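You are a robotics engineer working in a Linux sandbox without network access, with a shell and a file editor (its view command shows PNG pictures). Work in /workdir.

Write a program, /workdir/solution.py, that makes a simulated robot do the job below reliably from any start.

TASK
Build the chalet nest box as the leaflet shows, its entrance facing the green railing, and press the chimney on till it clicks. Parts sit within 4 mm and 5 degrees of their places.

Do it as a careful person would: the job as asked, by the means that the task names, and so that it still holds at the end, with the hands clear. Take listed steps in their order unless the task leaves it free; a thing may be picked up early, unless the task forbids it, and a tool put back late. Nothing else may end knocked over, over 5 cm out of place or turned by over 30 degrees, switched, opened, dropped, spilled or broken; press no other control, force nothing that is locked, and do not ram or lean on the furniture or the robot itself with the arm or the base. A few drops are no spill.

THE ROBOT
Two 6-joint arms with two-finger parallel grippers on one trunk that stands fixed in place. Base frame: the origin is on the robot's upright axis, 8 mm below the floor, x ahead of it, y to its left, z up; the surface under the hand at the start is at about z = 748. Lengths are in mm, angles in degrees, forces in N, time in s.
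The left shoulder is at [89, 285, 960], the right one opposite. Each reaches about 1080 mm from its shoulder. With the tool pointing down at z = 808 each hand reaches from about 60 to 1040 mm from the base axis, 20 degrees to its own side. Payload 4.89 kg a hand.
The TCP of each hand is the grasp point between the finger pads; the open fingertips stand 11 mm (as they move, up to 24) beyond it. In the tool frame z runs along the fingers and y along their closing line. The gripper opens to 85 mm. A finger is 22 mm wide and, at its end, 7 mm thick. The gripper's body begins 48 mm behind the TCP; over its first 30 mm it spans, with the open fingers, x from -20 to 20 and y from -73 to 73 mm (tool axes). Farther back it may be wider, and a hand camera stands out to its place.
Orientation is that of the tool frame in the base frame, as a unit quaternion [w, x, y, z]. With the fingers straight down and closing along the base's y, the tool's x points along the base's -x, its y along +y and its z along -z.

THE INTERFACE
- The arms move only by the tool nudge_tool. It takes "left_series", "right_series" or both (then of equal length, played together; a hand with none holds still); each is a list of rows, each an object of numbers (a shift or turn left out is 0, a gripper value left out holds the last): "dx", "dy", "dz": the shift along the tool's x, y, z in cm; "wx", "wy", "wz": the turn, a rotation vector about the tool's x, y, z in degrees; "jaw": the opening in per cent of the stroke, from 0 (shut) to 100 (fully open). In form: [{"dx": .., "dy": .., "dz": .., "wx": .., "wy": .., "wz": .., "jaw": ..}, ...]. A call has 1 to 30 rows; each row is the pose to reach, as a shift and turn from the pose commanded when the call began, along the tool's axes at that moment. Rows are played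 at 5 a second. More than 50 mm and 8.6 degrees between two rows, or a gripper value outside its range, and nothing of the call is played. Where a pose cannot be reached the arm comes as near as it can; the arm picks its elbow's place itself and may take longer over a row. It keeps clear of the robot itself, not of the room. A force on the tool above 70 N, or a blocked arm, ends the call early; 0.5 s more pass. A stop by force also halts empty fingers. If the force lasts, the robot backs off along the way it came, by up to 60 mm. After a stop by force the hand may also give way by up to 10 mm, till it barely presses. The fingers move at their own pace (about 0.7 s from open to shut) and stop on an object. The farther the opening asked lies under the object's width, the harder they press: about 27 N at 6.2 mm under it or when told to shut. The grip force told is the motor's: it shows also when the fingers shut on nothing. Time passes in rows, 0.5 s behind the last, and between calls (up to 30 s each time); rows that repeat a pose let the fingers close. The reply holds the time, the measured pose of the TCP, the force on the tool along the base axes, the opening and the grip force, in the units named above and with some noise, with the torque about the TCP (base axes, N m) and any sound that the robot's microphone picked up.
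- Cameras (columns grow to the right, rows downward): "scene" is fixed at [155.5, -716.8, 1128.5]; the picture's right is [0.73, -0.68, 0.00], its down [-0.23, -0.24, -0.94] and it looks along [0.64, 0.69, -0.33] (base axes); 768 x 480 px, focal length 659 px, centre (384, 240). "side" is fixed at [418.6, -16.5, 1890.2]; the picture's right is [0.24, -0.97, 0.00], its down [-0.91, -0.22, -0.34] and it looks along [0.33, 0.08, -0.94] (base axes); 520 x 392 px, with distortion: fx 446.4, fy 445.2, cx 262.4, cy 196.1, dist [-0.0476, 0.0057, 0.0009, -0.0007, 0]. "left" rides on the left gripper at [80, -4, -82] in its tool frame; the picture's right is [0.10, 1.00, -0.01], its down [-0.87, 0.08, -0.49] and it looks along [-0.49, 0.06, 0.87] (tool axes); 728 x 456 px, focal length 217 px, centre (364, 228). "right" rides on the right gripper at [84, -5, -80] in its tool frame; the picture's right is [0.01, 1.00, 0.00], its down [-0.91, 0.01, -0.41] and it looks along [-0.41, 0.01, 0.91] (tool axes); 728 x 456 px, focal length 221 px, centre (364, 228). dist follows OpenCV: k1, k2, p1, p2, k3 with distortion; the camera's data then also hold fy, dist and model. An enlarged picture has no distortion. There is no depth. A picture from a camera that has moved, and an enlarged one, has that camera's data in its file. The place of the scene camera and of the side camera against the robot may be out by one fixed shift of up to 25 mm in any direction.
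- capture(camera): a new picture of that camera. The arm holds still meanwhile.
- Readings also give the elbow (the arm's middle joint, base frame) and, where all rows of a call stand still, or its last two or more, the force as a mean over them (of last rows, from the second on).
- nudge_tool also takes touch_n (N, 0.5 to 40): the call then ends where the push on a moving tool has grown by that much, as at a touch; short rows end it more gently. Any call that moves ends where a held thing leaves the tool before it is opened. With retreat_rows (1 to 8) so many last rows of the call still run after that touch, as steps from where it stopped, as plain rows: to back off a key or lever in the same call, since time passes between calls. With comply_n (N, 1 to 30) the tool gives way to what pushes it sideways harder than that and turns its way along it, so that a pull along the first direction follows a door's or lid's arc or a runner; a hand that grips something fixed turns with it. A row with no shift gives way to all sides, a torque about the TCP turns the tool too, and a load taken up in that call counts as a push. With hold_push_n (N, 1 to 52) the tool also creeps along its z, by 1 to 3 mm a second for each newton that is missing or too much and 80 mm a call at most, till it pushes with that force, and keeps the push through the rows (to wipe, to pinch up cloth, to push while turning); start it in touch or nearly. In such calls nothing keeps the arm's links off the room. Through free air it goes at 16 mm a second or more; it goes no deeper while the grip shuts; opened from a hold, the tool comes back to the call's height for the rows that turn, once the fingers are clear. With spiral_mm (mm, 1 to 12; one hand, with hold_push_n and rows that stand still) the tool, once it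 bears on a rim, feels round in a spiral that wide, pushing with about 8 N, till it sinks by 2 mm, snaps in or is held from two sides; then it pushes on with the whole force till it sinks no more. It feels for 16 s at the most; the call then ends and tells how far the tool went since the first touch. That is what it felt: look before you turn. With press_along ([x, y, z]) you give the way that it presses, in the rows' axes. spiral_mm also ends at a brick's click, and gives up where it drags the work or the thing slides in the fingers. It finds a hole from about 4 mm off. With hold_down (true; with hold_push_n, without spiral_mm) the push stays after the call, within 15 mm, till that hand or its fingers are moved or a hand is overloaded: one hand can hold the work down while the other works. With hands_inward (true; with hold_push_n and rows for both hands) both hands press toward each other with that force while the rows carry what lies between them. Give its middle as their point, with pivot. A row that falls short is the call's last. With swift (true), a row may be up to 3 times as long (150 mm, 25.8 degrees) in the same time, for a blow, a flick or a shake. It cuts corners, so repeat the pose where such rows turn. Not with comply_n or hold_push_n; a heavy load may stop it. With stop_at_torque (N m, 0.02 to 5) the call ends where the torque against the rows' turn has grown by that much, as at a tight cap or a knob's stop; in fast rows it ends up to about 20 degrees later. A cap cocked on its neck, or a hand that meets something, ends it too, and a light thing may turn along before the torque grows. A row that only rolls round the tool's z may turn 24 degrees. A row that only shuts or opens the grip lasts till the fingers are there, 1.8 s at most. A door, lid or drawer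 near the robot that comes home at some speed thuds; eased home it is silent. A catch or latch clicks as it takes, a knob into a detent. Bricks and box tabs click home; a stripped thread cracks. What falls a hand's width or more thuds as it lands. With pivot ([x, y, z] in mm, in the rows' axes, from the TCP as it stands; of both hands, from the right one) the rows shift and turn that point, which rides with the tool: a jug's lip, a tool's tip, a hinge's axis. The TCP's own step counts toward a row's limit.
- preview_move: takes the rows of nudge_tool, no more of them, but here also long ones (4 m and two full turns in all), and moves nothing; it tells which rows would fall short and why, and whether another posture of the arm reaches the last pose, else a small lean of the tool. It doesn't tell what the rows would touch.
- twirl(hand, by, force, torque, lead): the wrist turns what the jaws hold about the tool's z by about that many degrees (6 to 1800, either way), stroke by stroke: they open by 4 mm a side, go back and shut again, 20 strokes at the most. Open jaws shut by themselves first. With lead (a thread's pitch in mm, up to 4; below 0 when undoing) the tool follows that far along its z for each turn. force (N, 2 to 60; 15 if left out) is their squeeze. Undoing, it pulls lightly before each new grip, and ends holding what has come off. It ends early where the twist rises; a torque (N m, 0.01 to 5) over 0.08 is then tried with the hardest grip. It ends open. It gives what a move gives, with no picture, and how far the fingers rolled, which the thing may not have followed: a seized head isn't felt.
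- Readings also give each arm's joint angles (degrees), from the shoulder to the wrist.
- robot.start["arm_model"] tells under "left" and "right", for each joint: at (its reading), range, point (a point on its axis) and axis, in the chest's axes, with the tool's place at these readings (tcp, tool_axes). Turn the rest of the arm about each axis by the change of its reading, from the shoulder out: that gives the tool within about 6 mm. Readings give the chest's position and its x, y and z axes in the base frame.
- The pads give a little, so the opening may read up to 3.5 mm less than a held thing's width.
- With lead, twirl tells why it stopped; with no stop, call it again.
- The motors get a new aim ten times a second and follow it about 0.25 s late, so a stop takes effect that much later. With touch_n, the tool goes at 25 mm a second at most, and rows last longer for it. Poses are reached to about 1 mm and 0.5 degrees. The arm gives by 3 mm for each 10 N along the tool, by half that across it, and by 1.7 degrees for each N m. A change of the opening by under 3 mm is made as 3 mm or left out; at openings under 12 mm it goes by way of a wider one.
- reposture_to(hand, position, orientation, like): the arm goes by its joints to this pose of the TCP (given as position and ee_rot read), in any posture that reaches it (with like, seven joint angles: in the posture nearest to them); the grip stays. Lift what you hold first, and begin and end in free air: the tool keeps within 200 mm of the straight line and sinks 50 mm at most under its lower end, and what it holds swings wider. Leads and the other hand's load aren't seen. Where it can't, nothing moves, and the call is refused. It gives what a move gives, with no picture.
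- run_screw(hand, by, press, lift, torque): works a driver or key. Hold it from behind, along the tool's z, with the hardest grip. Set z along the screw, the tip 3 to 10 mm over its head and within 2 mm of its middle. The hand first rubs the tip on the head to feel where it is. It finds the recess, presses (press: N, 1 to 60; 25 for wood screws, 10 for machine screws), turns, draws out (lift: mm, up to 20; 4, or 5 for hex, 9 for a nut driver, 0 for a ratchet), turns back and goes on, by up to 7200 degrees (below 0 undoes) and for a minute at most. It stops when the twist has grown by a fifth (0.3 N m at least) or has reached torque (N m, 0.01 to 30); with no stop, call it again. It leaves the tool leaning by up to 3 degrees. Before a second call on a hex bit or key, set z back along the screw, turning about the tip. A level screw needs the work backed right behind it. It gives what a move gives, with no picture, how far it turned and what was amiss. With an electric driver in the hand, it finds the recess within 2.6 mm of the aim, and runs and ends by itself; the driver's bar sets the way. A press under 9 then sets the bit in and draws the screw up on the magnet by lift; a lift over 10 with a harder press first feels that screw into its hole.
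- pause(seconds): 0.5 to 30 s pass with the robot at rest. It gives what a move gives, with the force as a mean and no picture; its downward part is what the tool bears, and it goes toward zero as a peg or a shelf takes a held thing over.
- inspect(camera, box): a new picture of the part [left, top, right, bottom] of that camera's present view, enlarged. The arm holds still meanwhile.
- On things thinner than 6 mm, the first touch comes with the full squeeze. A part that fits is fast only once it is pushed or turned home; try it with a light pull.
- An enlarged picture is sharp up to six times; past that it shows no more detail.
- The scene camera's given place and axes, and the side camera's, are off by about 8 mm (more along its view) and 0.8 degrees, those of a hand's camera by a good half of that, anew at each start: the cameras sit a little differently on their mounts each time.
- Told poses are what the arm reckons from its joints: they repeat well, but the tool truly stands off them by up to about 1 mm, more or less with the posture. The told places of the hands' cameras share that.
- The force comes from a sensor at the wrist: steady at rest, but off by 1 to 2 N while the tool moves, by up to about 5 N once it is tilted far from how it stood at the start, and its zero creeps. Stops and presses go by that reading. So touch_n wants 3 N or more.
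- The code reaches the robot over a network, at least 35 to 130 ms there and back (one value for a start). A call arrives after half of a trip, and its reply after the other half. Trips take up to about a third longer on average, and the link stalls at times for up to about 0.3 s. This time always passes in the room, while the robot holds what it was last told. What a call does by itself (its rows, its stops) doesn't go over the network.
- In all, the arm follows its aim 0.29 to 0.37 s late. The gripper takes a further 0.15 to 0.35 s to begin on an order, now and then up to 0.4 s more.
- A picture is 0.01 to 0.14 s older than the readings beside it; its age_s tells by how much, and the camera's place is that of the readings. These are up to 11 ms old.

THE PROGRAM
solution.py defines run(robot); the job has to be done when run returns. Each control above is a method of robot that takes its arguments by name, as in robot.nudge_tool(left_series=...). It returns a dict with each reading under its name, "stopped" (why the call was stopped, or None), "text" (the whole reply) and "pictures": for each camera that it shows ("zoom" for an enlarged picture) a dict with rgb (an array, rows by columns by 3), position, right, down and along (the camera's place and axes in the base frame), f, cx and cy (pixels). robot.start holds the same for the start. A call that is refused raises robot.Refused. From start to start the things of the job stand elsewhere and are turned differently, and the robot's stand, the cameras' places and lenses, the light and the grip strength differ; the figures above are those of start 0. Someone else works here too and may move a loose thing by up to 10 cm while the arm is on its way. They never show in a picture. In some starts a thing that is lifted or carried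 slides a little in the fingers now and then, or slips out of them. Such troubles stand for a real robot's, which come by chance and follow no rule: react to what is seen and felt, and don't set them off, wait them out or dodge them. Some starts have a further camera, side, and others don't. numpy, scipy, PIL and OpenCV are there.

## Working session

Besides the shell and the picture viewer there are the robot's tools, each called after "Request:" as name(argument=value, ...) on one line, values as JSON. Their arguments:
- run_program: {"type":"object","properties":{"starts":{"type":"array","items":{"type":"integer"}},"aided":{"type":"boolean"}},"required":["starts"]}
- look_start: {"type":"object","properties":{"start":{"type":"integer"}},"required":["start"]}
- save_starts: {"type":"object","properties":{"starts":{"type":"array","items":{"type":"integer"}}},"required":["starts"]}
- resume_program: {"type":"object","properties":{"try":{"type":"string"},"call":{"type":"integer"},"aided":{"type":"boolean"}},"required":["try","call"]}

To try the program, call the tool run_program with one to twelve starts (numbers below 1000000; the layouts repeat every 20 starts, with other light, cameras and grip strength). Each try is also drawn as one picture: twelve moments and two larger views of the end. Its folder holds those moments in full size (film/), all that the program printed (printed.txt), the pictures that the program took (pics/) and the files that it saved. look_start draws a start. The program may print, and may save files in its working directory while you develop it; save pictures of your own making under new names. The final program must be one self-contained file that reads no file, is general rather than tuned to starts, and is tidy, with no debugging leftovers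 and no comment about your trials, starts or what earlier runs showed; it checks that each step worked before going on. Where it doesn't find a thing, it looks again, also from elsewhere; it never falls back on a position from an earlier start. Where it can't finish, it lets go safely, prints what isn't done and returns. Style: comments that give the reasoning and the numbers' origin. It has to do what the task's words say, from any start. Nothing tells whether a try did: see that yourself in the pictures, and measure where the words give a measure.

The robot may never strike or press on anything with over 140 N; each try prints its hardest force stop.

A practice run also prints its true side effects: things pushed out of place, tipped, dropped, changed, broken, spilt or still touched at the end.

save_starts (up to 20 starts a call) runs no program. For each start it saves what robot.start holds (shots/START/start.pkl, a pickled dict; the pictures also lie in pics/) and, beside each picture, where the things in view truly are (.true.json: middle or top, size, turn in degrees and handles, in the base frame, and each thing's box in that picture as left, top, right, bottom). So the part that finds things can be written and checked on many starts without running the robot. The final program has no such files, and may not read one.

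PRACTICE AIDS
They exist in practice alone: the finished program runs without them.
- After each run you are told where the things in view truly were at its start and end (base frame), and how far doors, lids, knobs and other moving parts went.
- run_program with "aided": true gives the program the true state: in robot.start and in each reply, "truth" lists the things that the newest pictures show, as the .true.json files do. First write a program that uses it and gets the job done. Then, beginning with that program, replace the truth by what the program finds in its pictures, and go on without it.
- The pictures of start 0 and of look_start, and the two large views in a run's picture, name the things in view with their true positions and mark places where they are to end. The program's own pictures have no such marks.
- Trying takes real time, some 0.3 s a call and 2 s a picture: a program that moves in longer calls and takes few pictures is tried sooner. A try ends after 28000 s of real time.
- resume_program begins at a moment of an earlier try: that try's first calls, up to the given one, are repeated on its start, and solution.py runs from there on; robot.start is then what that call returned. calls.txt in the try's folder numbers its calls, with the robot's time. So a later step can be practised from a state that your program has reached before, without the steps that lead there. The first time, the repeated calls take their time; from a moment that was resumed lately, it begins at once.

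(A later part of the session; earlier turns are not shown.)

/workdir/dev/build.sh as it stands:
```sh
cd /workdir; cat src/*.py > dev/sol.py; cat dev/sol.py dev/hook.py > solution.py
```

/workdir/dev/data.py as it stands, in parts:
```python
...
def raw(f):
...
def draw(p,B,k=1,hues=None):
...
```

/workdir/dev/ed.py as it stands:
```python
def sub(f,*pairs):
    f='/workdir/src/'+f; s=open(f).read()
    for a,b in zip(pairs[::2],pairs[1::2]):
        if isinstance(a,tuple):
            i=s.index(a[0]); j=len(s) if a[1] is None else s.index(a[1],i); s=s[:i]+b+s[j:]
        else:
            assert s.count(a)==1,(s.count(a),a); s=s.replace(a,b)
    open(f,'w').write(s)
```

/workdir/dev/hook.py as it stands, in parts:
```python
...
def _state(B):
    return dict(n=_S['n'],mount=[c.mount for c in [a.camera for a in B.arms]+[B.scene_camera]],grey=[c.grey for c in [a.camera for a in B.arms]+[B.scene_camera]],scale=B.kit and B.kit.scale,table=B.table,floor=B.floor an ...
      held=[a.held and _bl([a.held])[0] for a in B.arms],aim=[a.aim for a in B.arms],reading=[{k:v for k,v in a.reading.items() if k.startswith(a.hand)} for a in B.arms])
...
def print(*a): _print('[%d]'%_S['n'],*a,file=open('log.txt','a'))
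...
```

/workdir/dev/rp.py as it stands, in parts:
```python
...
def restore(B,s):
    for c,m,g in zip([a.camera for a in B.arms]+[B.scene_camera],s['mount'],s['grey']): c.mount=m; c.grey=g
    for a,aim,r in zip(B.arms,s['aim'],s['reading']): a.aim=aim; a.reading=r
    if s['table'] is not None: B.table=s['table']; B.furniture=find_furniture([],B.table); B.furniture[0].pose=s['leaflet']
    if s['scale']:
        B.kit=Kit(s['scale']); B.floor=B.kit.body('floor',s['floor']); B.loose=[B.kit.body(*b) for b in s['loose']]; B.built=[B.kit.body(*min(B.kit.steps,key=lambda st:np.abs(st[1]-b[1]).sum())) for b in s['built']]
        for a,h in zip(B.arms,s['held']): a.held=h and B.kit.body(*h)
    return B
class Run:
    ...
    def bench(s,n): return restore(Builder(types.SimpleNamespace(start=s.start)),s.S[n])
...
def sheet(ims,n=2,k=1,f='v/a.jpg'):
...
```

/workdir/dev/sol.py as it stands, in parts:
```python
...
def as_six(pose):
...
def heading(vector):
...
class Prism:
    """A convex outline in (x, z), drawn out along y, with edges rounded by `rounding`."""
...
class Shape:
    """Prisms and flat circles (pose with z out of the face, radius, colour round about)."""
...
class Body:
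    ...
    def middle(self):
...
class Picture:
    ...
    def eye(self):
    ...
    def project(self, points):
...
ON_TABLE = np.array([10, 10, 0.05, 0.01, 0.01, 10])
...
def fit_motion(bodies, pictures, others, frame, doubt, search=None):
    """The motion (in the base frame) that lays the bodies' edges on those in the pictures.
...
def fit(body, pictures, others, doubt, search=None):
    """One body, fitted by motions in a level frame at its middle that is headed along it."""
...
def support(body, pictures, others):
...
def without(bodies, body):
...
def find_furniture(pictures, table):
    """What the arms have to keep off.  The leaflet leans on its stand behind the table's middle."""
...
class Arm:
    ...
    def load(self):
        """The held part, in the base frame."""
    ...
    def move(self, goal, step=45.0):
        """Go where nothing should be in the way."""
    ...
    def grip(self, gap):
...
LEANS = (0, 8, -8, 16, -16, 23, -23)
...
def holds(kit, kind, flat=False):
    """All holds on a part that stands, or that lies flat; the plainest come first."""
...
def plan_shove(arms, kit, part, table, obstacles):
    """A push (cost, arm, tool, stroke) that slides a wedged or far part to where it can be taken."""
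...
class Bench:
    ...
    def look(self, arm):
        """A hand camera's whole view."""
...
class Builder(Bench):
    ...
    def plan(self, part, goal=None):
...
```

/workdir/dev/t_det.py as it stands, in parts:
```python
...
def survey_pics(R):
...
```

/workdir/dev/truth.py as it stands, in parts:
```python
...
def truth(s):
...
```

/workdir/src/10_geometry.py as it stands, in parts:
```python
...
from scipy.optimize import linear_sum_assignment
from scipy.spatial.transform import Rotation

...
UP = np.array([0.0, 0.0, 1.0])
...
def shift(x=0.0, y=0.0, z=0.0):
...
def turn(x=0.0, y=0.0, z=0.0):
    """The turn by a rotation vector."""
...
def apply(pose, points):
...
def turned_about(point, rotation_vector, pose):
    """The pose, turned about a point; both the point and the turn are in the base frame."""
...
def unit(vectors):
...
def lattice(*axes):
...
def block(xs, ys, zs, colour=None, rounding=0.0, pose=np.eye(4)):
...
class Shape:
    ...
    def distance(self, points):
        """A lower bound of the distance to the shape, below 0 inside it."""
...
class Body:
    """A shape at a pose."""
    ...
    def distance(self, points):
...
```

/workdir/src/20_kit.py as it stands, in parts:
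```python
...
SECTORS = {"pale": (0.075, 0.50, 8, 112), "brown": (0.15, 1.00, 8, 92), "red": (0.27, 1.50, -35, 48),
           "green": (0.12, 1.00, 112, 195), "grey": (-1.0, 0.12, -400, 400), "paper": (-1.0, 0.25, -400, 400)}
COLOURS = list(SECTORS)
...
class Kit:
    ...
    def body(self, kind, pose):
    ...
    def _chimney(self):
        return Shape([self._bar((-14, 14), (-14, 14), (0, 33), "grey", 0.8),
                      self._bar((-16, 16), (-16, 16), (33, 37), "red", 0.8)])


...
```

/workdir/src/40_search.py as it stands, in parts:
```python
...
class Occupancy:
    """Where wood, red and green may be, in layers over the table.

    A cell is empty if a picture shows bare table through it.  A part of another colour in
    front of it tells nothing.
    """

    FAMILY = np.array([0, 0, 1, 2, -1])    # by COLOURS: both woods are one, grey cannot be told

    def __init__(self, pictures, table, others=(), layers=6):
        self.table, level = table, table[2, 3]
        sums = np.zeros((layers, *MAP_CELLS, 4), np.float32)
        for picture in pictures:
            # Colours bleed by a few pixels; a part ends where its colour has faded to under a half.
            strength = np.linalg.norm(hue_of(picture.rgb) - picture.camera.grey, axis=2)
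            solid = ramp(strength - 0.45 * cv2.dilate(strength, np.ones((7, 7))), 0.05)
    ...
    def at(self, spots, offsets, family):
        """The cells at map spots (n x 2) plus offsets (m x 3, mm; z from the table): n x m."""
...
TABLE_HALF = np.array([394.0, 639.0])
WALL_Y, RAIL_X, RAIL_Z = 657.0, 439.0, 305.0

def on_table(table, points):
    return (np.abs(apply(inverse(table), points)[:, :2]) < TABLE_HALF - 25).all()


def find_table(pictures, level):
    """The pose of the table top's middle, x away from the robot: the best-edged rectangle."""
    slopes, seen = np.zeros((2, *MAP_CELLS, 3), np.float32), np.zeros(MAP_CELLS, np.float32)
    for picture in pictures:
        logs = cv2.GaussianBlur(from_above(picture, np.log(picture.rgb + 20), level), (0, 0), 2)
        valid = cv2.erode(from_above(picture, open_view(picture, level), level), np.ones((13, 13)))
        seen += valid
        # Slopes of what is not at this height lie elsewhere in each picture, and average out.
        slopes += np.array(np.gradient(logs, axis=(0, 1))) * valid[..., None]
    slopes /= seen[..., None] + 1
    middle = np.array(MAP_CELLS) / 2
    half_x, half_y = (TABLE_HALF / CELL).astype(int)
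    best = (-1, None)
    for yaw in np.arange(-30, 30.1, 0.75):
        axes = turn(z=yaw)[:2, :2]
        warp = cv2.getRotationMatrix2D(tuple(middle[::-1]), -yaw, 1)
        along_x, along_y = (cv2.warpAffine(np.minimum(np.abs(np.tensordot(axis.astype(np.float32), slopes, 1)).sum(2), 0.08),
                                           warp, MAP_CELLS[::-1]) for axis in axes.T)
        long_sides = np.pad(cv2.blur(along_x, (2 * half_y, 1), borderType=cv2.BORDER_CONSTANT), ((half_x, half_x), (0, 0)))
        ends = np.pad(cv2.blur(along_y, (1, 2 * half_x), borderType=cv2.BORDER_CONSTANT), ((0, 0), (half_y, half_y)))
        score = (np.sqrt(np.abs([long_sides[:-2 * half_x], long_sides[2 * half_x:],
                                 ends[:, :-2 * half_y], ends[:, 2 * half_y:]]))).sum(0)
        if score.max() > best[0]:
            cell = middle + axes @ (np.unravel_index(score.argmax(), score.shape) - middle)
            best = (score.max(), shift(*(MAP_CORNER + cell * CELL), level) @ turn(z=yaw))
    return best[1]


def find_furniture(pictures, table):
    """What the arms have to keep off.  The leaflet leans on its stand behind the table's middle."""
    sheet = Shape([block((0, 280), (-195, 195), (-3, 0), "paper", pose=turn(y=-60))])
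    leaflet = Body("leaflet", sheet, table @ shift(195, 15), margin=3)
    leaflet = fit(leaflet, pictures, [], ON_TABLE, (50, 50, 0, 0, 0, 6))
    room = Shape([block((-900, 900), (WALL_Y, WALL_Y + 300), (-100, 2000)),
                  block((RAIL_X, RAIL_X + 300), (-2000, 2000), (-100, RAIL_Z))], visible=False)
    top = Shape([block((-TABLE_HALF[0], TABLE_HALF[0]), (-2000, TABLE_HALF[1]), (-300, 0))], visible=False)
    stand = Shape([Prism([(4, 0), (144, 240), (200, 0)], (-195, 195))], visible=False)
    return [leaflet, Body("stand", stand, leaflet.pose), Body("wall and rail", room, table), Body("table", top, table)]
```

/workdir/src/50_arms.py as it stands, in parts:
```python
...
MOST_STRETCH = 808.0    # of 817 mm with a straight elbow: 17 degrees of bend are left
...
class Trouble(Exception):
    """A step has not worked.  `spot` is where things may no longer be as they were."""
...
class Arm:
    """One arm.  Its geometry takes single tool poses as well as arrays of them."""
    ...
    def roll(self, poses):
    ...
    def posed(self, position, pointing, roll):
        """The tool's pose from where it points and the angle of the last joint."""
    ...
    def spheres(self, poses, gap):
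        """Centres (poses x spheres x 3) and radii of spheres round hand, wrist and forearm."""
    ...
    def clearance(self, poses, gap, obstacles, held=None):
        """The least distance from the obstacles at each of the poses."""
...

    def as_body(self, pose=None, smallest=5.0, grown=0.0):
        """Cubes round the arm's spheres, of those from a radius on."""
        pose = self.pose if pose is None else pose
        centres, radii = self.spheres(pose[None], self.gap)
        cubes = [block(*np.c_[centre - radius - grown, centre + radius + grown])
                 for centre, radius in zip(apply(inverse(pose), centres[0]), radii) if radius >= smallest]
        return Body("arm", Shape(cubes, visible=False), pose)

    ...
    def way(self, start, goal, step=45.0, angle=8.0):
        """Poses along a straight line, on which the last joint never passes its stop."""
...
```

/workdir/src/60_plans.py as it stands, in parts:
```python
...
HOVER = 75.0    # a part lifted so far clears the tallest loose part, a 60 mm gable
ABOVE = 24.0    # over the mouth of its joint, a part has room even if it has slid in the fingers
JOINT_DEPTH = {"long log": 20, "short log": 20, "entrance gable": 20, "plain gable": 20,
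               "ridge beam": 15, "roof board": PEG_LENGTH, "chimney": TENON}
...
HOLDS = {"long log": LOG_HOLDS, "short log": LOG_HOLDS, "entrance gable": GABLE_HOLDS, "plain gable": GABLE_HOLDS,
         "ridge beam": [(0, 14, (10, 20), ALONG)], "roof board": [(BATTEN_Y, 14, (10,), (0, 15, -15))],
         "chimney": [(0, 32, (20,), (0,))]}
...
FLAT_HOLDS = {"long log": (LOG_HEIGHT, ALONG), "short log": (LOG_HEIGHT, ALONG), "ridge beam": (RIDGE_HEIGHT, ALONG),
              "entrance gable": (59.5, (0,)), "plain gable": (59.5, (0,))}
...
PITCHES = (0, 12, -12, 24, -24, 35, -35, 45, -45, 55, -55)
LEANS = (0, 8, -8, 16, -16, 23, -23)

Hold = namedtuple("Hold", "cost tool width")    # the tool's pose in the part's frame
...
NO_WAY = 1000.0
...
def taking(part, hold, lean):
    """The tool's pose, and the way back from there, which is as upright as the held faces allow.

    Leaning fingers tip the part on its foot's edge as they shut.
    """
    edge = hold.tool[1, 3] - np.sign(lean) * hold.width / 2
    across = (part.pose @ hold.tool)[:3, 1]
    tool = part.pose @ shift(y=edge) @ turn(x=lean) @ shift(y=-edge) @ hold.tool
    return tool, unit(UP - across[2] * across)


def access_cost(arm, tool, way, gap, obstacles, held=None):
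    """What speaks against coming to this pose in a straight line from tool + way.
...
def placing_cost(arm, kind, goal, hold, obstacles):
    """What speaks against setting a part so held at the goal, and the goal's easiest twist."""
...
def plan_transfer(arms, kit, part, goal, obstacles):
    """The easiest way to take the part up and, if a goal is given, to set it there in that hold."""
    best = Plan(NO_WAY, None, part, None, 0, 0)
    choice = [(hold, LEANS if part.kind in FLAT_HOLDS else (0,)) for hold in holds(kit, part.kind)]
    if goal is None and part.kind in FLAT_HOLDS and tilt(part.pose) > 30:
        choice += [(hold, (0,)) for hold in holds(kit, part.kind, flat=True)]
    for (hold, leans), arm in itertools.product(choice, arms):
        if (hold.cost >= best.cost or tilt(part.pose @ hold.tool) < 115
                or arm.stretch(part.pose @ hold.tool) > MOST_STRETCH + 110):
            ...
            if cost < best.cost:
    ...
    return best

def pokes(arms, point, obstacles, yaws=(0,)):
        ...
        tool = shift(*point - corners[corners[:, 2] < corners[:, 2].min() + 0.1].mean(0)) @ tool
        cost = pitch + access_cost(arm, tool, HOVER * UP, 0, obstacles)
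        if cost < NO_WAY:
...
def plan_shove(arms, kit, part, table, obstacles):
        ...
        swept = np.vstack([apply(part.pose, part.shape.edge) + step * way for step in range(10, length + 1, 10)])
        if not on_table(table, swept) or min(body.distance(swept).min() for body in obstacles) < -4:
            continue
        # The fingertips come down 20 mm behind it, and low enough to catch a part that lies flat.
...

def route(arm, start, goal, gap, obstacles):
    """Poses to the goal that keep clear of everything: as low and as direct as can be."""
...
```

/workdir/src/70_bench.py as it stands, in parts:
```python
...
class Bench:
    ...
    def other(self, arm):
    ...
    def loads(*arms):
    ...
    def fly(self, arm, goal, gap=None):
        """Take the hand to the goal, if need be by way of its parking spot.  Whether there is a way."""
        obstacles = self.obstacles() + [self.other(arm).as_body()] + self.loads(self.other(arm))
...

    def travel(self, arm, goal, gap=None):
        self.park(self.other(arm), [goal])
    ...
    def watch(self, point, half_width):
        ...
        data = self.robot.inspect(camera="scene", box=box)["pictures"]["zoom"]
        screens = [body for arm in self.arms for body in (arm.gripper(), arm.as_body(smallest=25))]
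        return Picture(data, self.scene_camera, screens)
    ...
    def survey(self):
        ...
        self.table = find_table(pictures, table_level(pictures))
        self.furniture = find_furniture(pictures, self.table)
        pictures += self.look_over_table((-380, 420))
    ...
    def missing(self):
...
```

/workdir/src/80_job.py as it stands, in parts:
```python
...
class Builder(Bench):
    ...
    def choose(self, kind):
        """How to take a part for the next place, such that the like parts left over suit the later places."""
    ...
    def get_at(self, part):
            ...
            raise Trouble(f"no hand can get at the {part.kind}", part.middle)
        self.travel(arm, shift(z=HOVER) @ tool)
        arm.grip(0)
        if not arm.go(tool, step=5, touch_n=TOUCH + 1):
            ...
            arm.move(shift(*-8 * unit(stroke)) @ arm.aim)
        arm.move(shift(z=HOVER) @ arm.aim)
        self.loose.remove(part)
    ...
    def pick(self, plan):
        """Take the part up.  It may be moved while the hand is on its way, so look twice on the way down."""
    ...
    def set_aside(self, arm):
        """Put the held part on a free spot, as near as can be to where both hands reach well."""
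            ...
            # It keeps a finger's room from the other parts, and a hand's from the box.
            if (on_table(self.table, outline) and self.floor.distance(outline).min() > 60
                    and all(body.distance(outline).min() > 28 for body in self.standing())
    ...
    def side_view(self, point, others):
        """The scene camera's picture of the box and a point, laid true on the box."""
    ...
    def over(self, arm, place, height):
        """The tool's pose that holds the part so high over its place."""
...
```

View /workdir/v/a.jpg

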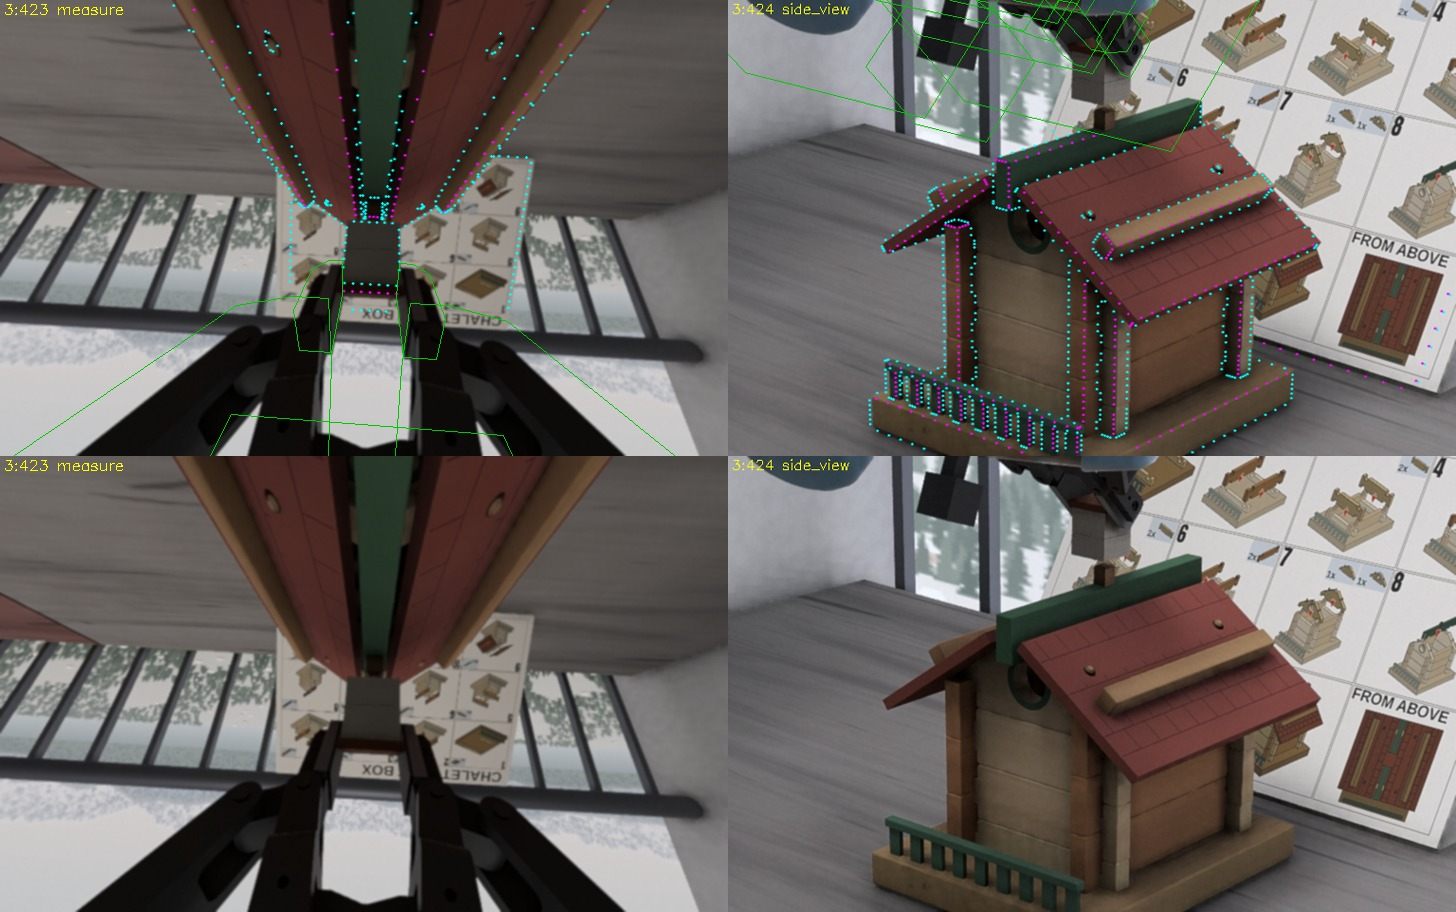

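```bash
cd /workdir && cat > /tmp/e.py <<'EOF'
import sys; sys.path.insert(0,'dev')
from ed import sub
sub('60_plans.py',
('def route(',None),'''def route(arm, goal, gap, obstacles):
    """Poses to the goal that keep clear of everything, by the shortest chain of straight legs."""
    ends = np.array([arm.aim, goal])
    room = arm.clearance(ends, gap, obstacles, arm.held) - 1
    stretch = max(MOST_STRETCH, arm.stretch(ends).max()) + 2

    def free(poses):
        """The way keeps 25 mm of room; it has to gain them steadily where an end is tighter."""
        away = np.linalg.norm(poses[:, None, :3, 3] - ends[:, :3, 3], axis=2)
        needed = np.minimum((room + 0.12 * away).min(1), 25)
        return (arm.stretch(poses) < stretch) & (arm.clearance(poses, gap, obstacles, arm.held) > needed)

    # Corners lie beside and over the ends, never lower, and not close to the trunk.
    sideways = (-220, -70, 0, 70, 220)
    corners = np.array([shift(*offset) @ pose for end in ends for pose in (end, arm.posed(end[:3, 3], -UP, arm.roll(end)))
                        for offset in lattice(sideways, sideways, (10, 50, 110, 200, 320))])
    corners = np.vstack([ends, corners[free(corners) & (corners[:, 0, 3] > 330)]])
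    marks = np.c_[corners[:, :3, 3], 150 * corners[:, :3, 2], 0.5 * arm.roll(corners)]
    distinct = np.r_[0, 1, 2 + np.unique(marks[2:] // 10, axis=0, return_index=True)[1]]
    corners, lengths = corners[distinct], cdist(marks[distinct], marks[distinct]) + 30

    @functools.cache
    def passable(i, j):
        return all(free(arm.way(corners[i], corners[j], *steps)).all() for steps in ((60, 20), (12, 4)))

    for _ in range(600):
        before, chain = dijkstra(lengths, indices=1, return_predecessors=True)[1], [0]
        while before[chain[-1]] >= 0:
            chain.append(before[chain[-1]])
        legs = list(zip(chain, chain[1:]))
        blocked = [leg for leg in legs if not passable(*leg)]
        if not blocked:
            return np.vstack([arm.way(corners[i], corners[j]) for i, j in legs]) if legs else None
        for i, j in blocked:    # other legs from these corners are then doubtful, too
            lengths[i, j] = lengths[j, i] = np.inf
            lengths[[i, j]] += 25
    return None
''',
'''    Leaning fingers tip the part on its foot's edge as they shut.
    """
    edge = hold.tool[1, 3] - np.sign(lean) * hold.width / 2
    across = (part.pose @ hold.tool)[:3, 1]
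    tool = part.pose @ shift(y=edge) @ turn(x=lean) @ shift(y=-edge) @ hold.tool
    return tool, unit(UP - across[2] * across)
''','''    Leaning fingers tip a narrow part on its foot's edge as they shut.  At a board they lean
    about the lower fingertip, which has to stay over it; the board turns as it is lifted.
    """
    out, height = (hold.width / 2 + 13, 10) if part.kind == "roof board" else (hold.width / 2, 0)
    pivot = [0, hold.tool[1, 3] - np.sign(lean) * out, height]
    across = (part.pose @ hold.tool)[:3, 1]
    return part.pose @ turned_about(pivot, [lean], hold.tool), unit(UP - across[2] * across)
''',
'LEANS = (0, 8, -8, 16, -16, 23, -23)\n','LEANS = {**dict.fromkeys(HOLDS, (0, 8, -8, 16, -16, 23, -23)), "roof board": (0, 4, -4, 8, -8, 12, -12), "chimney": (0,)}\n',
'LEANS if part.kind in FLAT_HOLDS else (0,))','LEANS[part.kind])',
'''        if not on_table(table, swept) or min(body.distance(swept).min() for body in obstacles) < -4:
''','''        if (to_table_edge(table, moved.corners) < min(25, to_table_edge(table, part.corners))
                or min(body.distance(swept).min() for body in obstacles) < -4):
''')
sub('10_geometry.py','from scipy.spatial.transform','from scipy.sparse.csgraph import dijkstra\nfrom scipy.spatial.distance import cdist\nfrom scipy.spatial.transform')
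sub('40_search.py',('def on_table(','def find_table('),'''def to_table_edge(table, points):
    return (TABLE_HALF - np.abs(apply(inverse(table), points)[:, :2])).min()


''',
'"paper", pose','"white", pose',
'''    leaflet = fit(leaflet, pictures, [], ON_TABLE, (50, 50, 0, 0, 0, 6))
''','''    leaflet = max((fit(leaflet.at(leaflet.pose @ shift(y=y)), pictures, [], ON_TABLE, (50, 50, 0, 0, 0, 6))
                   for y in (0, -90, 90)), key=lambda one: support(one, pictures, []))
''','grey cannot be told','white cannot be told')
sub('20_kit.py','"grey": (-1.0, 0.12, -400, 400), "paper": (-1.0, 0.25, -400, 400)','"white": (-1.0, 0.25, -400, 400), "grey": (-1.0, 0.12, -400, 400)',
'(0, 33), "grey"','(0, 33), "white"')
sub('80_job.py','on_table(self.table, outline) and','to_table_edge(self.table, outline) > 25 and')
sub('70_bench.py',('        """Take the hand to the goal, if need','    def travel('),'''        """Take the hand to the goal.  Whether there is a way."""
        obstacles = self.obstacles() + [self.other(arm).as_body()] + self.loads(self.other(arm))
        poses = route(arm, goal, arm.gap if gap is None else max(gap, arm.gap), obstacles)
        if poses is not None and arm.play(poses, gap):
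            raise Trouble(arm.reading["stopped"], arm.pose[:3, 3])
        return poses is not None

''','arm.as_body(smallest=25))','arm.as_body(smallest=25, share=0.65))')
sub('50_arms.py',('    def as_body(','        return Body("arm"'),'''    def as_body(self, pose=None, smallest=5.0, grown=0.0, share=1.0):
        """Cubes round the arm's spheres, of those from a radius on; at a share of 0.65, of their outline."""
        pose = self.pose if pose is None else pose
        centres, radii = self.spheres(pose[None], self.gap)
        cubes = [block(*np.c_[centre - half, centre + half]) for centre, half in
                 zip(apply(inverse(pose), centres[0, radii >= smallest]), share * radii[radii >= smallest] + grown)]
''')
EOF
python /tmp/e.py; sed -i 's/as_body(smallest=25)/as_body(smallest=25,share=.65)/' dev/rp.py; sh dev/build.sh
cat > dev/t_route.py <<'EOF'
from rp import *
import time
class Stop(Exception): pass
for a in sys.argv[1:]:
    R=Run(a); B=R.bench(min(n for n in R.S if R.S[n]['scale'])); out=[]; T=[];L=[]
    def play(arm,poses,gap=None,**k):
        L.append(len(poses)); arm.aim=poses[-1]; arm.reading=dict(arm.reading); arm.reading[arm.hand+'_position']=arm.aim[:3,3]; arm.reading[arm.hand+'_ee_rot']=np.roll(Rotation.from_matrix(arm.aim[:3,:3]).as_quat(),1)
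        if gap is not None: arm.reading[arm.hand+'_finger_gap']=gap
    Arm.play=play
    def tr(arm,*x):
        t=time.time()
        try: B.travel(arm,*x)
        except Trouble as e: out.append(kind+str(e)); play(arm,[x[0]])
        T.append(time.time()-t)
    for kind,place in B.kit.steps:
        if kind in B.missing() and not any(p.kind==kind for p in B.loose): out.append('no '+kind)
        else:
            B.take_stock=B.look_over_table=lambda *a:None
            p=B.choose(kind)
            if p.cost>=NO_WAY: out.append('%s cost %d'%(kind,p.cost)); B.loose.remove(p.part)
            else:
                arm=p.arm; tool,way=taking(p.part,p.hold,p.lean); tr(arm,shift(*HOVER*way)@tool,p.gap); B.loose.remove(p.part); arm.held=p.part.at(inverse(p.hold.tool)); play(arm,[arm.aim],p.hold.width)
                tw=placing_cost(arm,kind,B.floor.pose@place,p.hold,B.obstacles())[1]; tr(arm,B.over(arm,place@tw,JOINT_DEPTH[kind]+ABOVE)); arm.held=None
                if kind=='roof board': out.append('board c%d l%d'%(p.cost,p.lean))
        B.built.append(B.kit.body(kind,place))
    print(a,out,'route t max %.1f sum %.1f rows max %d sum %d'%(max(T),sum(T),max(L),sum(L)),flush=True)
EOF
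python dev/t_route.py 018_2 018_3 018_4 018_6 & python dev/t_route.py 018_8 018_10 018_11 018_14; wait
```

```text
018_8 ['board c134 l0', 'board c53 l-8', 'chimney cost 2000'] route t max 0.9 sum 8.0 rows max 24 sum 431
018_10 ['board c19 l0', 'roof board cost 1055', 'chimney cost 2000'] route t max 0.6 sum 5.5 rows max 17 sum 436
018_11 ['no long log', 'no entrance gable', 'board c16 l0', 'board c102 l0'] route t max 0.6 sum 6.7 rows max 28 sum 511
018_14 ['roof board cost 1001', 'board c50 l-8'] route t max 1.0 sum 8.1 rows max 22 sum 485
018_2 ['board c60 l4', 'board c37 l0'] route t max 0.6 sum 6.4 rows max 25 sum 526
018_3 ['board c36 l0', 'board c18 l0', 'chimney cost 2000'] route t max 0.7 sum 5.3 rows max 23 sum 479
018_4 ['board c29 l0', 'board c15 l0'] route t max 1.2 sum 6.3 rows max 26 sum 485
018_6 ['board c18 l0', 'board c33 l0'] route t max 1.9 sum 9.2 rows max 23 sum 522
```

```bash
cd /workdir && cat > /tmp/t.py <<'EOF'
import sys; sys.path.insert(0,'dev')
from rp import *
for a in ('018_3','018_8','018_10'):
    R=Run(a); B=R.bench(min(n for n in R.S if R.S[n]['scale']))
    B.loose=[p for p in B.loose if p.kind=='chimney']; c=B.loose[0]; B.built=[B.kit.body(*s) for s in B.kit.steps[:-1]]
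    print(a,c.middle,apply(inverse(B.table),c.middle),heading(c.pose[:3,0]),B.plan(c).cost)
    r=plan_shove(B.arms,B.kit,c,B.table,without(B.obstacles(),c)); print('  shove',r[0],r[3])
    LEANS['chimney']=(0,8,-8,16,-16,23,-23); p=B.plan(c); print('  lean',p.cost,p.lean,p.hold and p.hold.cost); LEANS['chimney']=(0,)
EOF
python /tmp/t.py
```

```text
018_3 [1040.4  -40.2  764.8] [ 271.4 -225.5   18.3] -4.714791158997251 1000.0
  shove 1000.0 None
  lean 196.10213440909888 23 55.41666666666667
018_8 [1065.5 -117.9  766.1] [ 248.5 -312.4   13.5] 68.4460959946126 1000.0
  shove 1000.0 None
  lean 169.59717397175615 -23 55.41666666666667
018_10 [881.4 -21.6 758.5] [128.2 -67.5  14.8] 58.754411422905996 1000.0
  shove 1000.0 None
  lean 184.39403433107572 23 55.41666666666667
```

```bash
cd /workdir && cat > /tmp/t.py <<'EOF'
import sys; sys.path.insert(0,'dev')
from rp import *
for a in ('018_3','018_8','018_10'):
    R=Run(a); B=R.bench(min(n for n in R.S if R.S[n]['scale']))
    B.loose=[p for p in B.loose if p.kind=='chimney']; c=B.loose[0]; print(a,'floor',as_six(B.floor.pose)[[0,1,5]],'leaf',apply(inverse(B.furniture[0].pose),c.middle),'empty box',B.plan(c).cost,plan_shove(B.arms,B.kit,c,B.table,without(B.obstacles(),c))[0])
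    B.built=[B.kit.body(*s) for s in B.kit.steps[:-1]]; obs=without(B.obstacles(),c); o=[]
    for h in holds(B.kit,'chimney'):
        for arm in B.arms:
            t=c.pose@h.tool; P=np.array([t,shift(z=40)@t,shift(z=75)@t])
            if arm.stretch(P).max()<830: o.append((min((round(arm.clearance(P,42,[b]).min()),b.kind) for b in obs),arm.hand,round(np.degrees(np.arcsin(h.tool[2,0]))),round(arm.stretch(P).max()),round(arm.roll(t))))
    print(*sorted(o)[::-1][:4],sep='\n')
R=Run('018_3'); B=R.bench(min(n for n in R.S if n>390)); print([p.middle for p in B.loose])
EOF
python /tmp/t.py; grep -n "GET_AT" -A3 runs/018_start3/log.txt | cut -c1-150
```

```text
018_3 floor [ 758.4  122.6 -163.9] leaf [  65.5 -290.2   18.3] empty box 1000.0 645.3807118161484
((-16, 'stand'), 'right', 35, 830, -162)
((-16, 'stand'), 'right', -35, 830, 18)
((-17, 'stand'), 'right', 45, 812, -164)
((-17, 'stand'), 'right', -45, 812, 16)
018_8 floor [822.5 144.  113.9] leaf [  56.7 -336.8   21.1] empty box 1000.0 1000.0
((16, 'table'), 'right', 45, 829, -152)
((15, 'roof board'), 'right', 55, 825, -156)
((13, 'table'), 'right', -45, 829, 28)
((-12, 'table'), 'right', -55, 825, 24)
018_10 floor [746.4  84.1 -90.8] leaf [-77.8 -32.3  18.4] empty box 30.956412298324196 218.18629392393734
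((-6, 'floor'), 'right', 45, 674, 140)
((-6, 'floor'), 'right', -45, 674, -40)
((-7, 'roof board'), 'right', 35, 694, 137)
((-7, 'roof board'), 'right', -35, 694, -43)
[array([1040.4,  -40.2,  764.8])]
131:[396] GET_AT
132-[402] the chimney had to be pushed free; going on from there
133-[410] stock: missing [] new [('chimney', array([1049.5,  -79.5,  763.9]), np.float64(1.0))] gone []
134-[410] PICK chimney [1049.5  -79.5  763.9] right cost 114 pitch -45 lean 0 gap 42 [ 0.   9.4 43.1]
```

```bash
cd /workdir && cat > /tmp/e.py <<'EOF'
import sys; sys.path.insert(0,'dev')
from ed import sub
sub('60_plans.py',
'''    out, height = (hold.width''','''    if part.kind == "chimney":    # it is turned instead, and small enough to be drawn toward the arm
        tool = part.pose @ turn(z=lean) @ hold.tool
        return tool, -tool[:3, 2]
    out, height = (hold.width''',
', "chimney": (0,)}','}',
'access_cost(arm, tool, HOVER * UP, 0, obstacles)','access_cost(arm, tool, -HOVER * tool[:3, 2], 0, obstacles)')
sub('80_job.py','''        self.travel(arm, shift(z=HOVER) @ tool)
        arm.grip(0)''','''        self.travel(arm, tool @ shift(z=-HOVER))
        arm.grip(0)''','arm.move(shift(z=HOVER) @ arm.aim)','arm.move(arm.aim @ shift(z=-HOVER))')
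EOF
python /tmp/e.py; sh dev/build.sh; cat > /tmp/t.py <<'EOF'
import sys; sys.path.insert(0,'dev')
from rp import *
for a in ('018_3','018_8','018_10'):
    R=Run(a); n=min(n for n in R.S if R.S[n]['scale']); B=R.bench(n); print(n,sorted(R.S)[16:19],B.plan([p for p in B.loose if p.kind=='chimney'][0]).cost)
    B.loose=[p for p in B.loose if p.kind=='chimney']; c=B.loose[0]; B.built=[B.kit.body(*s) for s in B.kit.steps[:-1]]
    r=plan_shove(B.arms,B.kit,c,B.table,without(B.obstacles(),c)); print('  shove',r[0],r[3])
    p=B.plan(c); print('  lean',p.cost,p.lean,p.hold and p.hold.cost)
EOF
python /tmp/t.py
cat > exp/lean.py <<'EOF'
def go(B):
    for kind,leans in (('roof board',(8,-8)),('chimney',(23,-23)),('chimney',(8,-8))):
        LEANS[kind]=leans
        part=max((p for p in B.loose if p.kind==kind),key=lambda p:p.middle[1]); p=B.plan(part)
        try:
            B.pick(p); arm=p.arm
            for i in range(2):
                part=arm.load(); P=[B.look(arm),B.side_view(part.middle,[])]
                O=[]
                for a in (0,-p.lean):
                    q=part.at(part.pose@turned_about([0,0,15],[0,0,a] if kind=='chimney' else [a],np.eye(4)))
                    q.pose=fit_motion([q],P[:1],[],arm.pose@shift(z=12),[3,2,3,6,3,6],(0,0,5,6,0,6))@q.pose
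                    print('   ',kind,'lean',p.lean,'from',a,as_six(inverse(part.pose)@q.pose),'sup %.2f'%support(q,P[:1],[]),'gap',arm.gap)
                arm.play([arm.aim]*10)
            B.set_aside(arm)
        except Trouble as t: print(t)
EOF
```

```text
37 [37, 39, 41] 1000.0
  shove 685.0026955350205 [51.8 -4.3  0. ]
  lean 1000.0 0 None
37 [37, 39, 41] 195.66180046869474
  shove 1000.0 None
  lean 170.34434622328652 16 78.75
36 [36, 38, 40] 27.841600832993752
  shove 1000.0 None
  lean 97.97773695755366 8 33.599999999999994
```

```bash
cd /workdir && cat > /tmp/t.py <<'EOF'
import sys; sys.path.insert(0,'dev')
from t_det import *
ims=[]
for a in ('018_3','018_14','018_2','018_4','018_6','018_8','018_10','018_11'):
    R=Run(a); B,P=survey_pics(R); L=find_furniture(P[:12],B.table)[0]
    print(a,'table yaw %.0f'%as_six(B.table)[5],as_six(inverse(B.table)@B.furniture[0].pose)[[0,1,5]],as_six(inverse(B.table)@L.pose)[[0,1,5]],'%.2f %.2f'%(support(B.furniture[0],P[:12],[]),support(L,P[:12],[])))
    if a in('018_3','018_14'): ims.append(draw(P[7],[L]+[p for p in B.loose if p.kind=='chimney']))
sheet(ims,2,.9)
EOF
python /tmp/t.py
```

```text
018_3 table yaw 14 [206.   64.8  -0. ] [206.  65.   0.] 0.00 0.00
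018_14 table yaw 5 [193.8  47.1  -0.9] [193.5  47.4  -0.9] 0.00 0.00
018_2 table yaw -14 [200.1 -31.4  -2.9] [199.5 -31.5  -2.9] 0.00 0.00
018_4 table yaw -4 [205.8  -0.4  -0.1] [206.   -0.5  -0.2] 0.00 0.00
018_6 table yaw -8 [198.6  15.3   0.7] [198.9  15.1   0.5] 0.00 0.00
018_8 table yaw 14 [209.7  27.   -3. ] [206.3  26.9  -3. ] 0.00 0.00
018_10 table yaw -6 [204.7 -32.1   2.2] [202.5 -32.6   2.3] 0.00 0.00
018_11 table yaw 8 [201.    7.5   0.6] [199.7   7.9   0.5] 0.00 0.00
```

View /workdir/v/a.jpg

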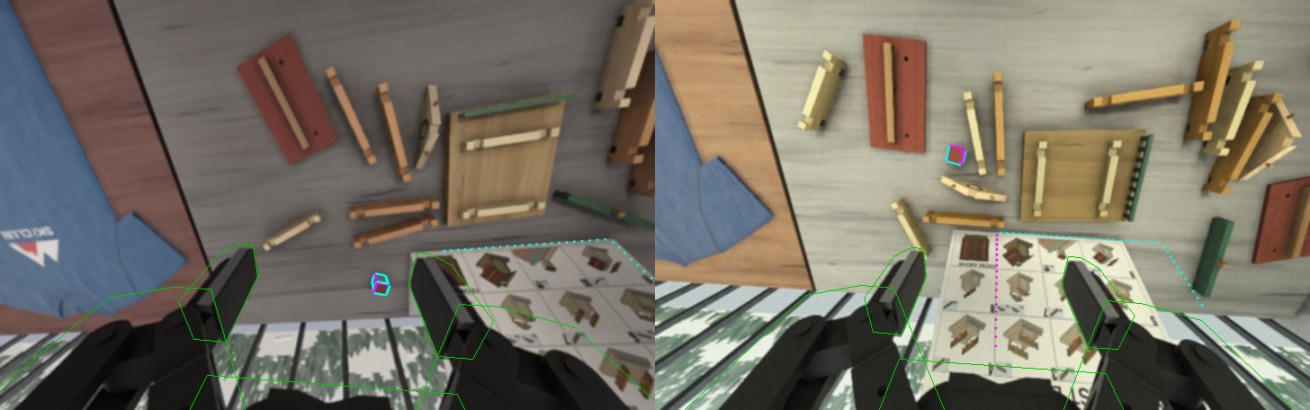

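```bash
cd /workdir && cat > /tmp/e.py <<'EOF'
import sys; sys.path.insert(0,'dev')
from ed import sub
sub('40_search.py',('    leaflet = Body("leaflet"','    room = Shape'),'''    guesses = [Body("leaflet", sheet, table @ shift(200, y)) for y in range(-120, 121, 40)]
    leaflet = max((fit(guess, pictures, [], ON_TABLE, (30, 25, 0, 0, 0, 6)) for guess in guesses),
                  key=lambda one: support(one, pictures, []))
''')
EOF
python /tmp/e.py; sh dev/build.sh; sed -i "s/if a in('018_3','018_14'): ims.append(draw(P\[7\].*/if a in('018_3','018_14'): ims+=[draw(P[i],[L]) for i in (8,9)]/; s/sheet(ims,2,.9)/sheet(ims,2,.75)/" /tmp/t.py; python /tmp/t.py
```

```text
018_3 table yaw 14 [206.   64.8  -0. ] [206.  65.   0.] 0.45 0.45
018_14 table yaw 5 [193.8  47.1  -0.9] [191.8 -58.8  -0.9] 0.36 0.50
018_2 table yaw -14 [200.1 -31.4  -2.9] [204.9  79.7  -2.6] 0.37 0.49
018_4 table yaw -4 [205.8  -0.4  -0.1] [206.   -0.5  -0.1] 0.38 0.47
018_6 table yaw -8 [198.6  15.3   0.7] [198.9  20.    0.3] 0.36 0.41
018_8 table yaw 14 [209.7  27.   -3. ] [206.3  26.9  -3. ] 0.35 0.60
018_10 table yaw -6 [204.7 -32.1   2.2] [202.5 -32.6   2.3] 0.48 0.60
018_11 table yaw 8 [201.    7.5   0.6] [199.9  14.3   0.3] 0.35 0.43
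```

View /workdir/v/a.jpg

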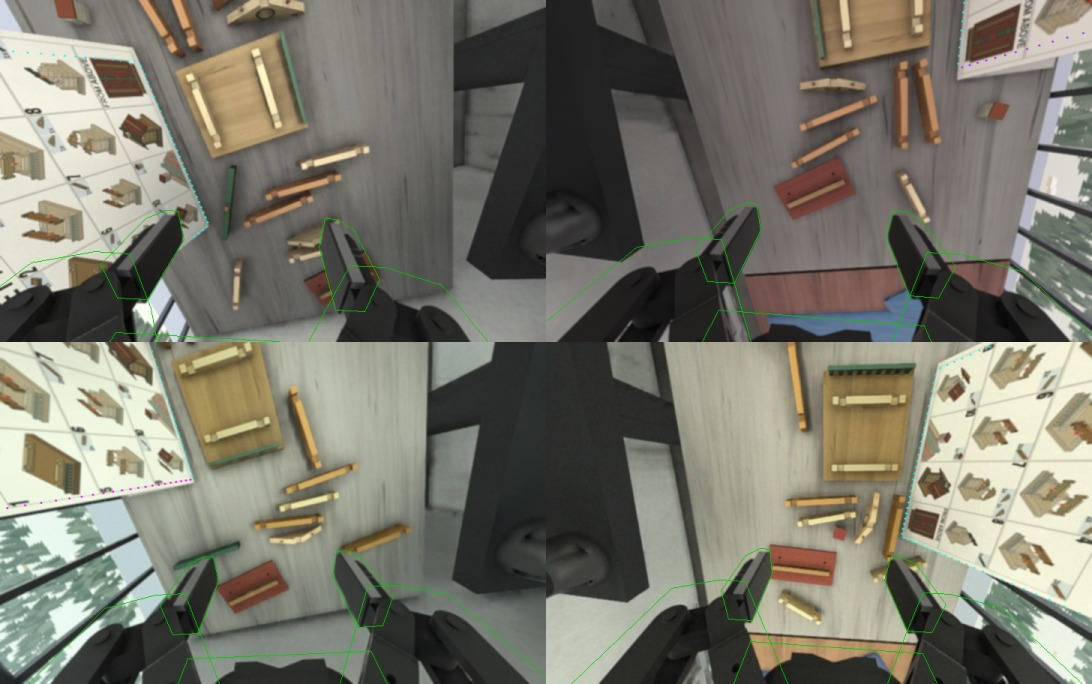

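```bash
cd /workdir && cat > /tmp/t2.py <<'EOF'
import sys; sys.path.insert(0,'dev')
from t_det import *
print({t['name'] for t in truth(3)})
for a in ('018_3','018_14','018_2','018_4','018_6','018_8','018_10','018_11'):
    R=Run(a); B,P=survey_pics(R); P=P[:12]; L=find_furniture(P,B.table)[0]; o=[]
    for h in range(175,226,3):
        sh=Shape([block((0, 280*h/195), (-h,h), (-3, 0), "white", pose=turn(y=-60))])
        b=fit(Body('l',sh,L.pose),P,[],ON_TABLE,(4,40,0,0,0,1)); o.append((round(float(support(b,P,[])),2),h,round(as_six(inverse(B.table)@b.pose)[1]),b))
    o.sort(key=lambda x:-x[0]); h=o[0][1]; q=[]
    for ang in (56,58,60,62,64):
      for ln in range(240,330,6):
        sh=Shape([block((0, ln), (-h,h), (-3, 0), "white", pose=turn(y=-ang))]); b=Body('l',sh,o[0][3].pose); q.append((round(float(support(b,P,[])),2),ang,ln))
    print(a,'%.3f'%B.kit.scale,[x[:3] for x in o[:4]],sorted(q)[-2:])
EOF
python /tmp/t2.py
```

```text
{'nest box floor', 'entrance gable', 'plain gable', 'short log', 'ridge beam', 'roof board', 'long log'}
018_3 0.944 [(0.53, 208, 52), (0.51, 214, 46), (0.51, 217, 43), (0.5, 220, 40)] [(0.55, 60, 318), (0.55, 60, 324)]
018_14 0.978 [(0.53, 199, -55), (0.5, 196, -58), (0.49, 193, -61), (0.48, 190, -64)] [(0.56, 62, 318), (0.56, 62, 324)]
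018_2 1.038 [(0.52, 199, 81), (0.52, 202, 84), (0.5, 196, 80), (0.49, 175, 57)] [(0.53, 60, 318), (0.53, 60, 324)]
018_4 1.028 [(0.5, 196, -1), (0.47, 199, 1), (0.45, 178, 16), (0.45, 181, 13)] [(0.54, 62, 312), (0.54, 62, 324)]
018_6 1.077 [(0.51, 211, 3), (0.45, 187, 28), (0.44, 214, 1), (0.43, 205, -3)] [(0.5, 60, 294), (0.5, 60, 324)]
018_8 0.970 [(0.74, 202, 20), (0.67, 199, 23), (0.66, 205, 17), (0.64, 196, 25)] [(0.75, 60, 318), (0.75, 60, 324)]
018_10 0.957 [(0.72, 202, -26), (0.67, 184, -44), (0.65, 190, -38), (0.64, 181, -47)] [(0.73, 62, 276), (0.73, 62, 288)]
018_11 1.045 [(0.5, 205, 2), (0.47, 202, 0), (0.45, 208, -5), (0.45, 214, -5)] [(0.5, 60, 318), (0.5, 60, 324)]
```

```bash
cd /workdir && cat > /tmp/e.py <<'EOF'
import sys; sys.path.insert(0,'dev')
from ed import sub
sub('40_search.py',('def find_furniture',None),'''def find_leaflet(pictures, table):
    """It leans at 60 degrees behind the table's middle, and is about an A3 sheet: 420 by 297 mm."""
    def fitted(size, pose, search):
        sheet = Shape([block((0, 297 * size), (-210 * size, 210 * size), (-3, 0), "white", pose=turn(y=-60))])
        return fit(Body("leaflet", sheet, pose), pictures, [], ON_TABLE, search)

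    best = functools.partial(max, key=lambda one: support(one, pictures, []))
    rough = best(fitted(0.97, table @ shift(200, y), (30, 25, 0, 0, 0, 6)) for y in range(-120, 121, 40))
    return best(fitted(size, rough.pose, (3, 40, 0, 0, 0, 0)) for size in np.arange(0.92, 1.08, 0.01))


def furniture_at(table, leaflet):
    """What the arms have to keep off."""
    room = Shape([block((-900, 900), (WALL_Y, WALL_Y + 300), (-100, 2000)),
                  block((RAIL_X, RAIL_X + 300), (-2000, 2000), (-100, RAIL_Z))], visible=False)
    top = Shape([block((-TABLE_HALF[0], TABLE_HALF[0]), (-2000, TABLE_HALF[1]), (-300, 0))], visible=False)
    x, y, z = leaflet.shape.high
    stand = Shape([Prism([(0, 0), (x, z + 5), (200, 0)], (-y, y))], visible=False)
    return [Body("leaflet", stand, leaflet.pose, 3), Body("wall and rail", room, table), Body("table", top, table)]
''')
sub('70_bench.py','find_furniture(pictures, self.table)','furniture_at(self.table, find_leaflet(pictures, self.table))')
EOF
python /tmp/e.py
python - <<'EOF'
import re
s=open('/workdir/dev/rp.py').read()
s=s.replace("B.furniture=find_furniture([],B.table); B.furniture[0].pose=s['leaflet']","k=s.get('leafsize',205)/210; B.furniture=furniture_at(B.table,Body('l',Shape([block((0,297*k),(-210*k,210*k),(-3,0),pose=turn(y=-60))],visible=False),s['leaflet']))")
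open('/workdir/dev/rp.py','w').write(s)
s=open('/workdir/dev/hook.py').read()
s=s.replace("leaflet=B.furniture and","leafsize=B.furniture and B.furniture[0].shape.high[1],leaflet=B.furniture and")
open('/workdir/dev/hook.py','w').write(s)
EOF
sh dev/build.sh; cat > /tmp/t2.py <<'EOF'
import sys; sys.path.insert(0,'dev')
from t_det import *
ims=[]
for a in ('018_3','018_6','018_4','018_10'):
    R=Run(a); B,P=survey_pics(R); L=find_leaflet(P[:12],B.table); print(a,L.shape.high,as_six(inverse(B.table)@L.pose)[[0,1,5]])
    B=R.bench([n for n in sorted(R.S) if R.S[n]['scale']][1]); p=Picture(raw(R.d+'/pics/000_scene.png'),B.scene_camera); im=draw(p,[L]); u,v=p.project(L.middle)[0].astype(int); ims.append(im[max(v-100,0):v+100,max(u-160,0):u+160])
sheet(ims,2,.7)
EOF
python /tmp/t2.py
```

```text
018_3 [149.6 207.9 254.6] [206.   51.9  -0. ]
018_6 [152.6 212.1 259.8] [198.9   3.4   0.3]
018_4 [140.7 195.3 239.2] [205.9  -0.6  -0.1]
018_10 [145.2 201.6 246.9] [202.2 -25.8   2.3]
```

View /workdir/v/a.jpg

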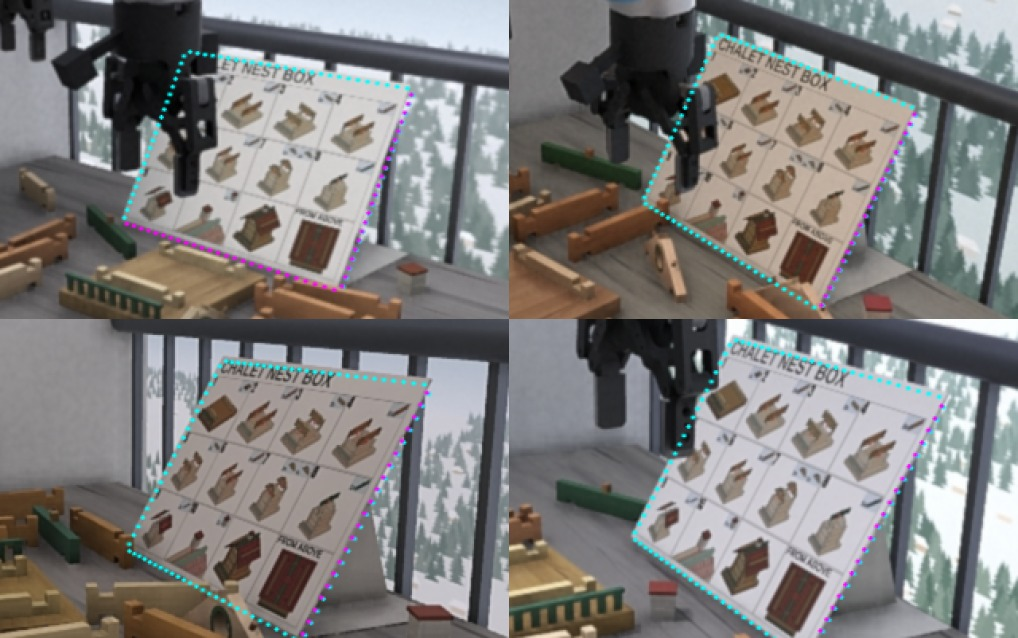

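```bash
cd /workdir && python dev/resume.py 018_10 38 exp/lean.py
```

```text
(no output)
```

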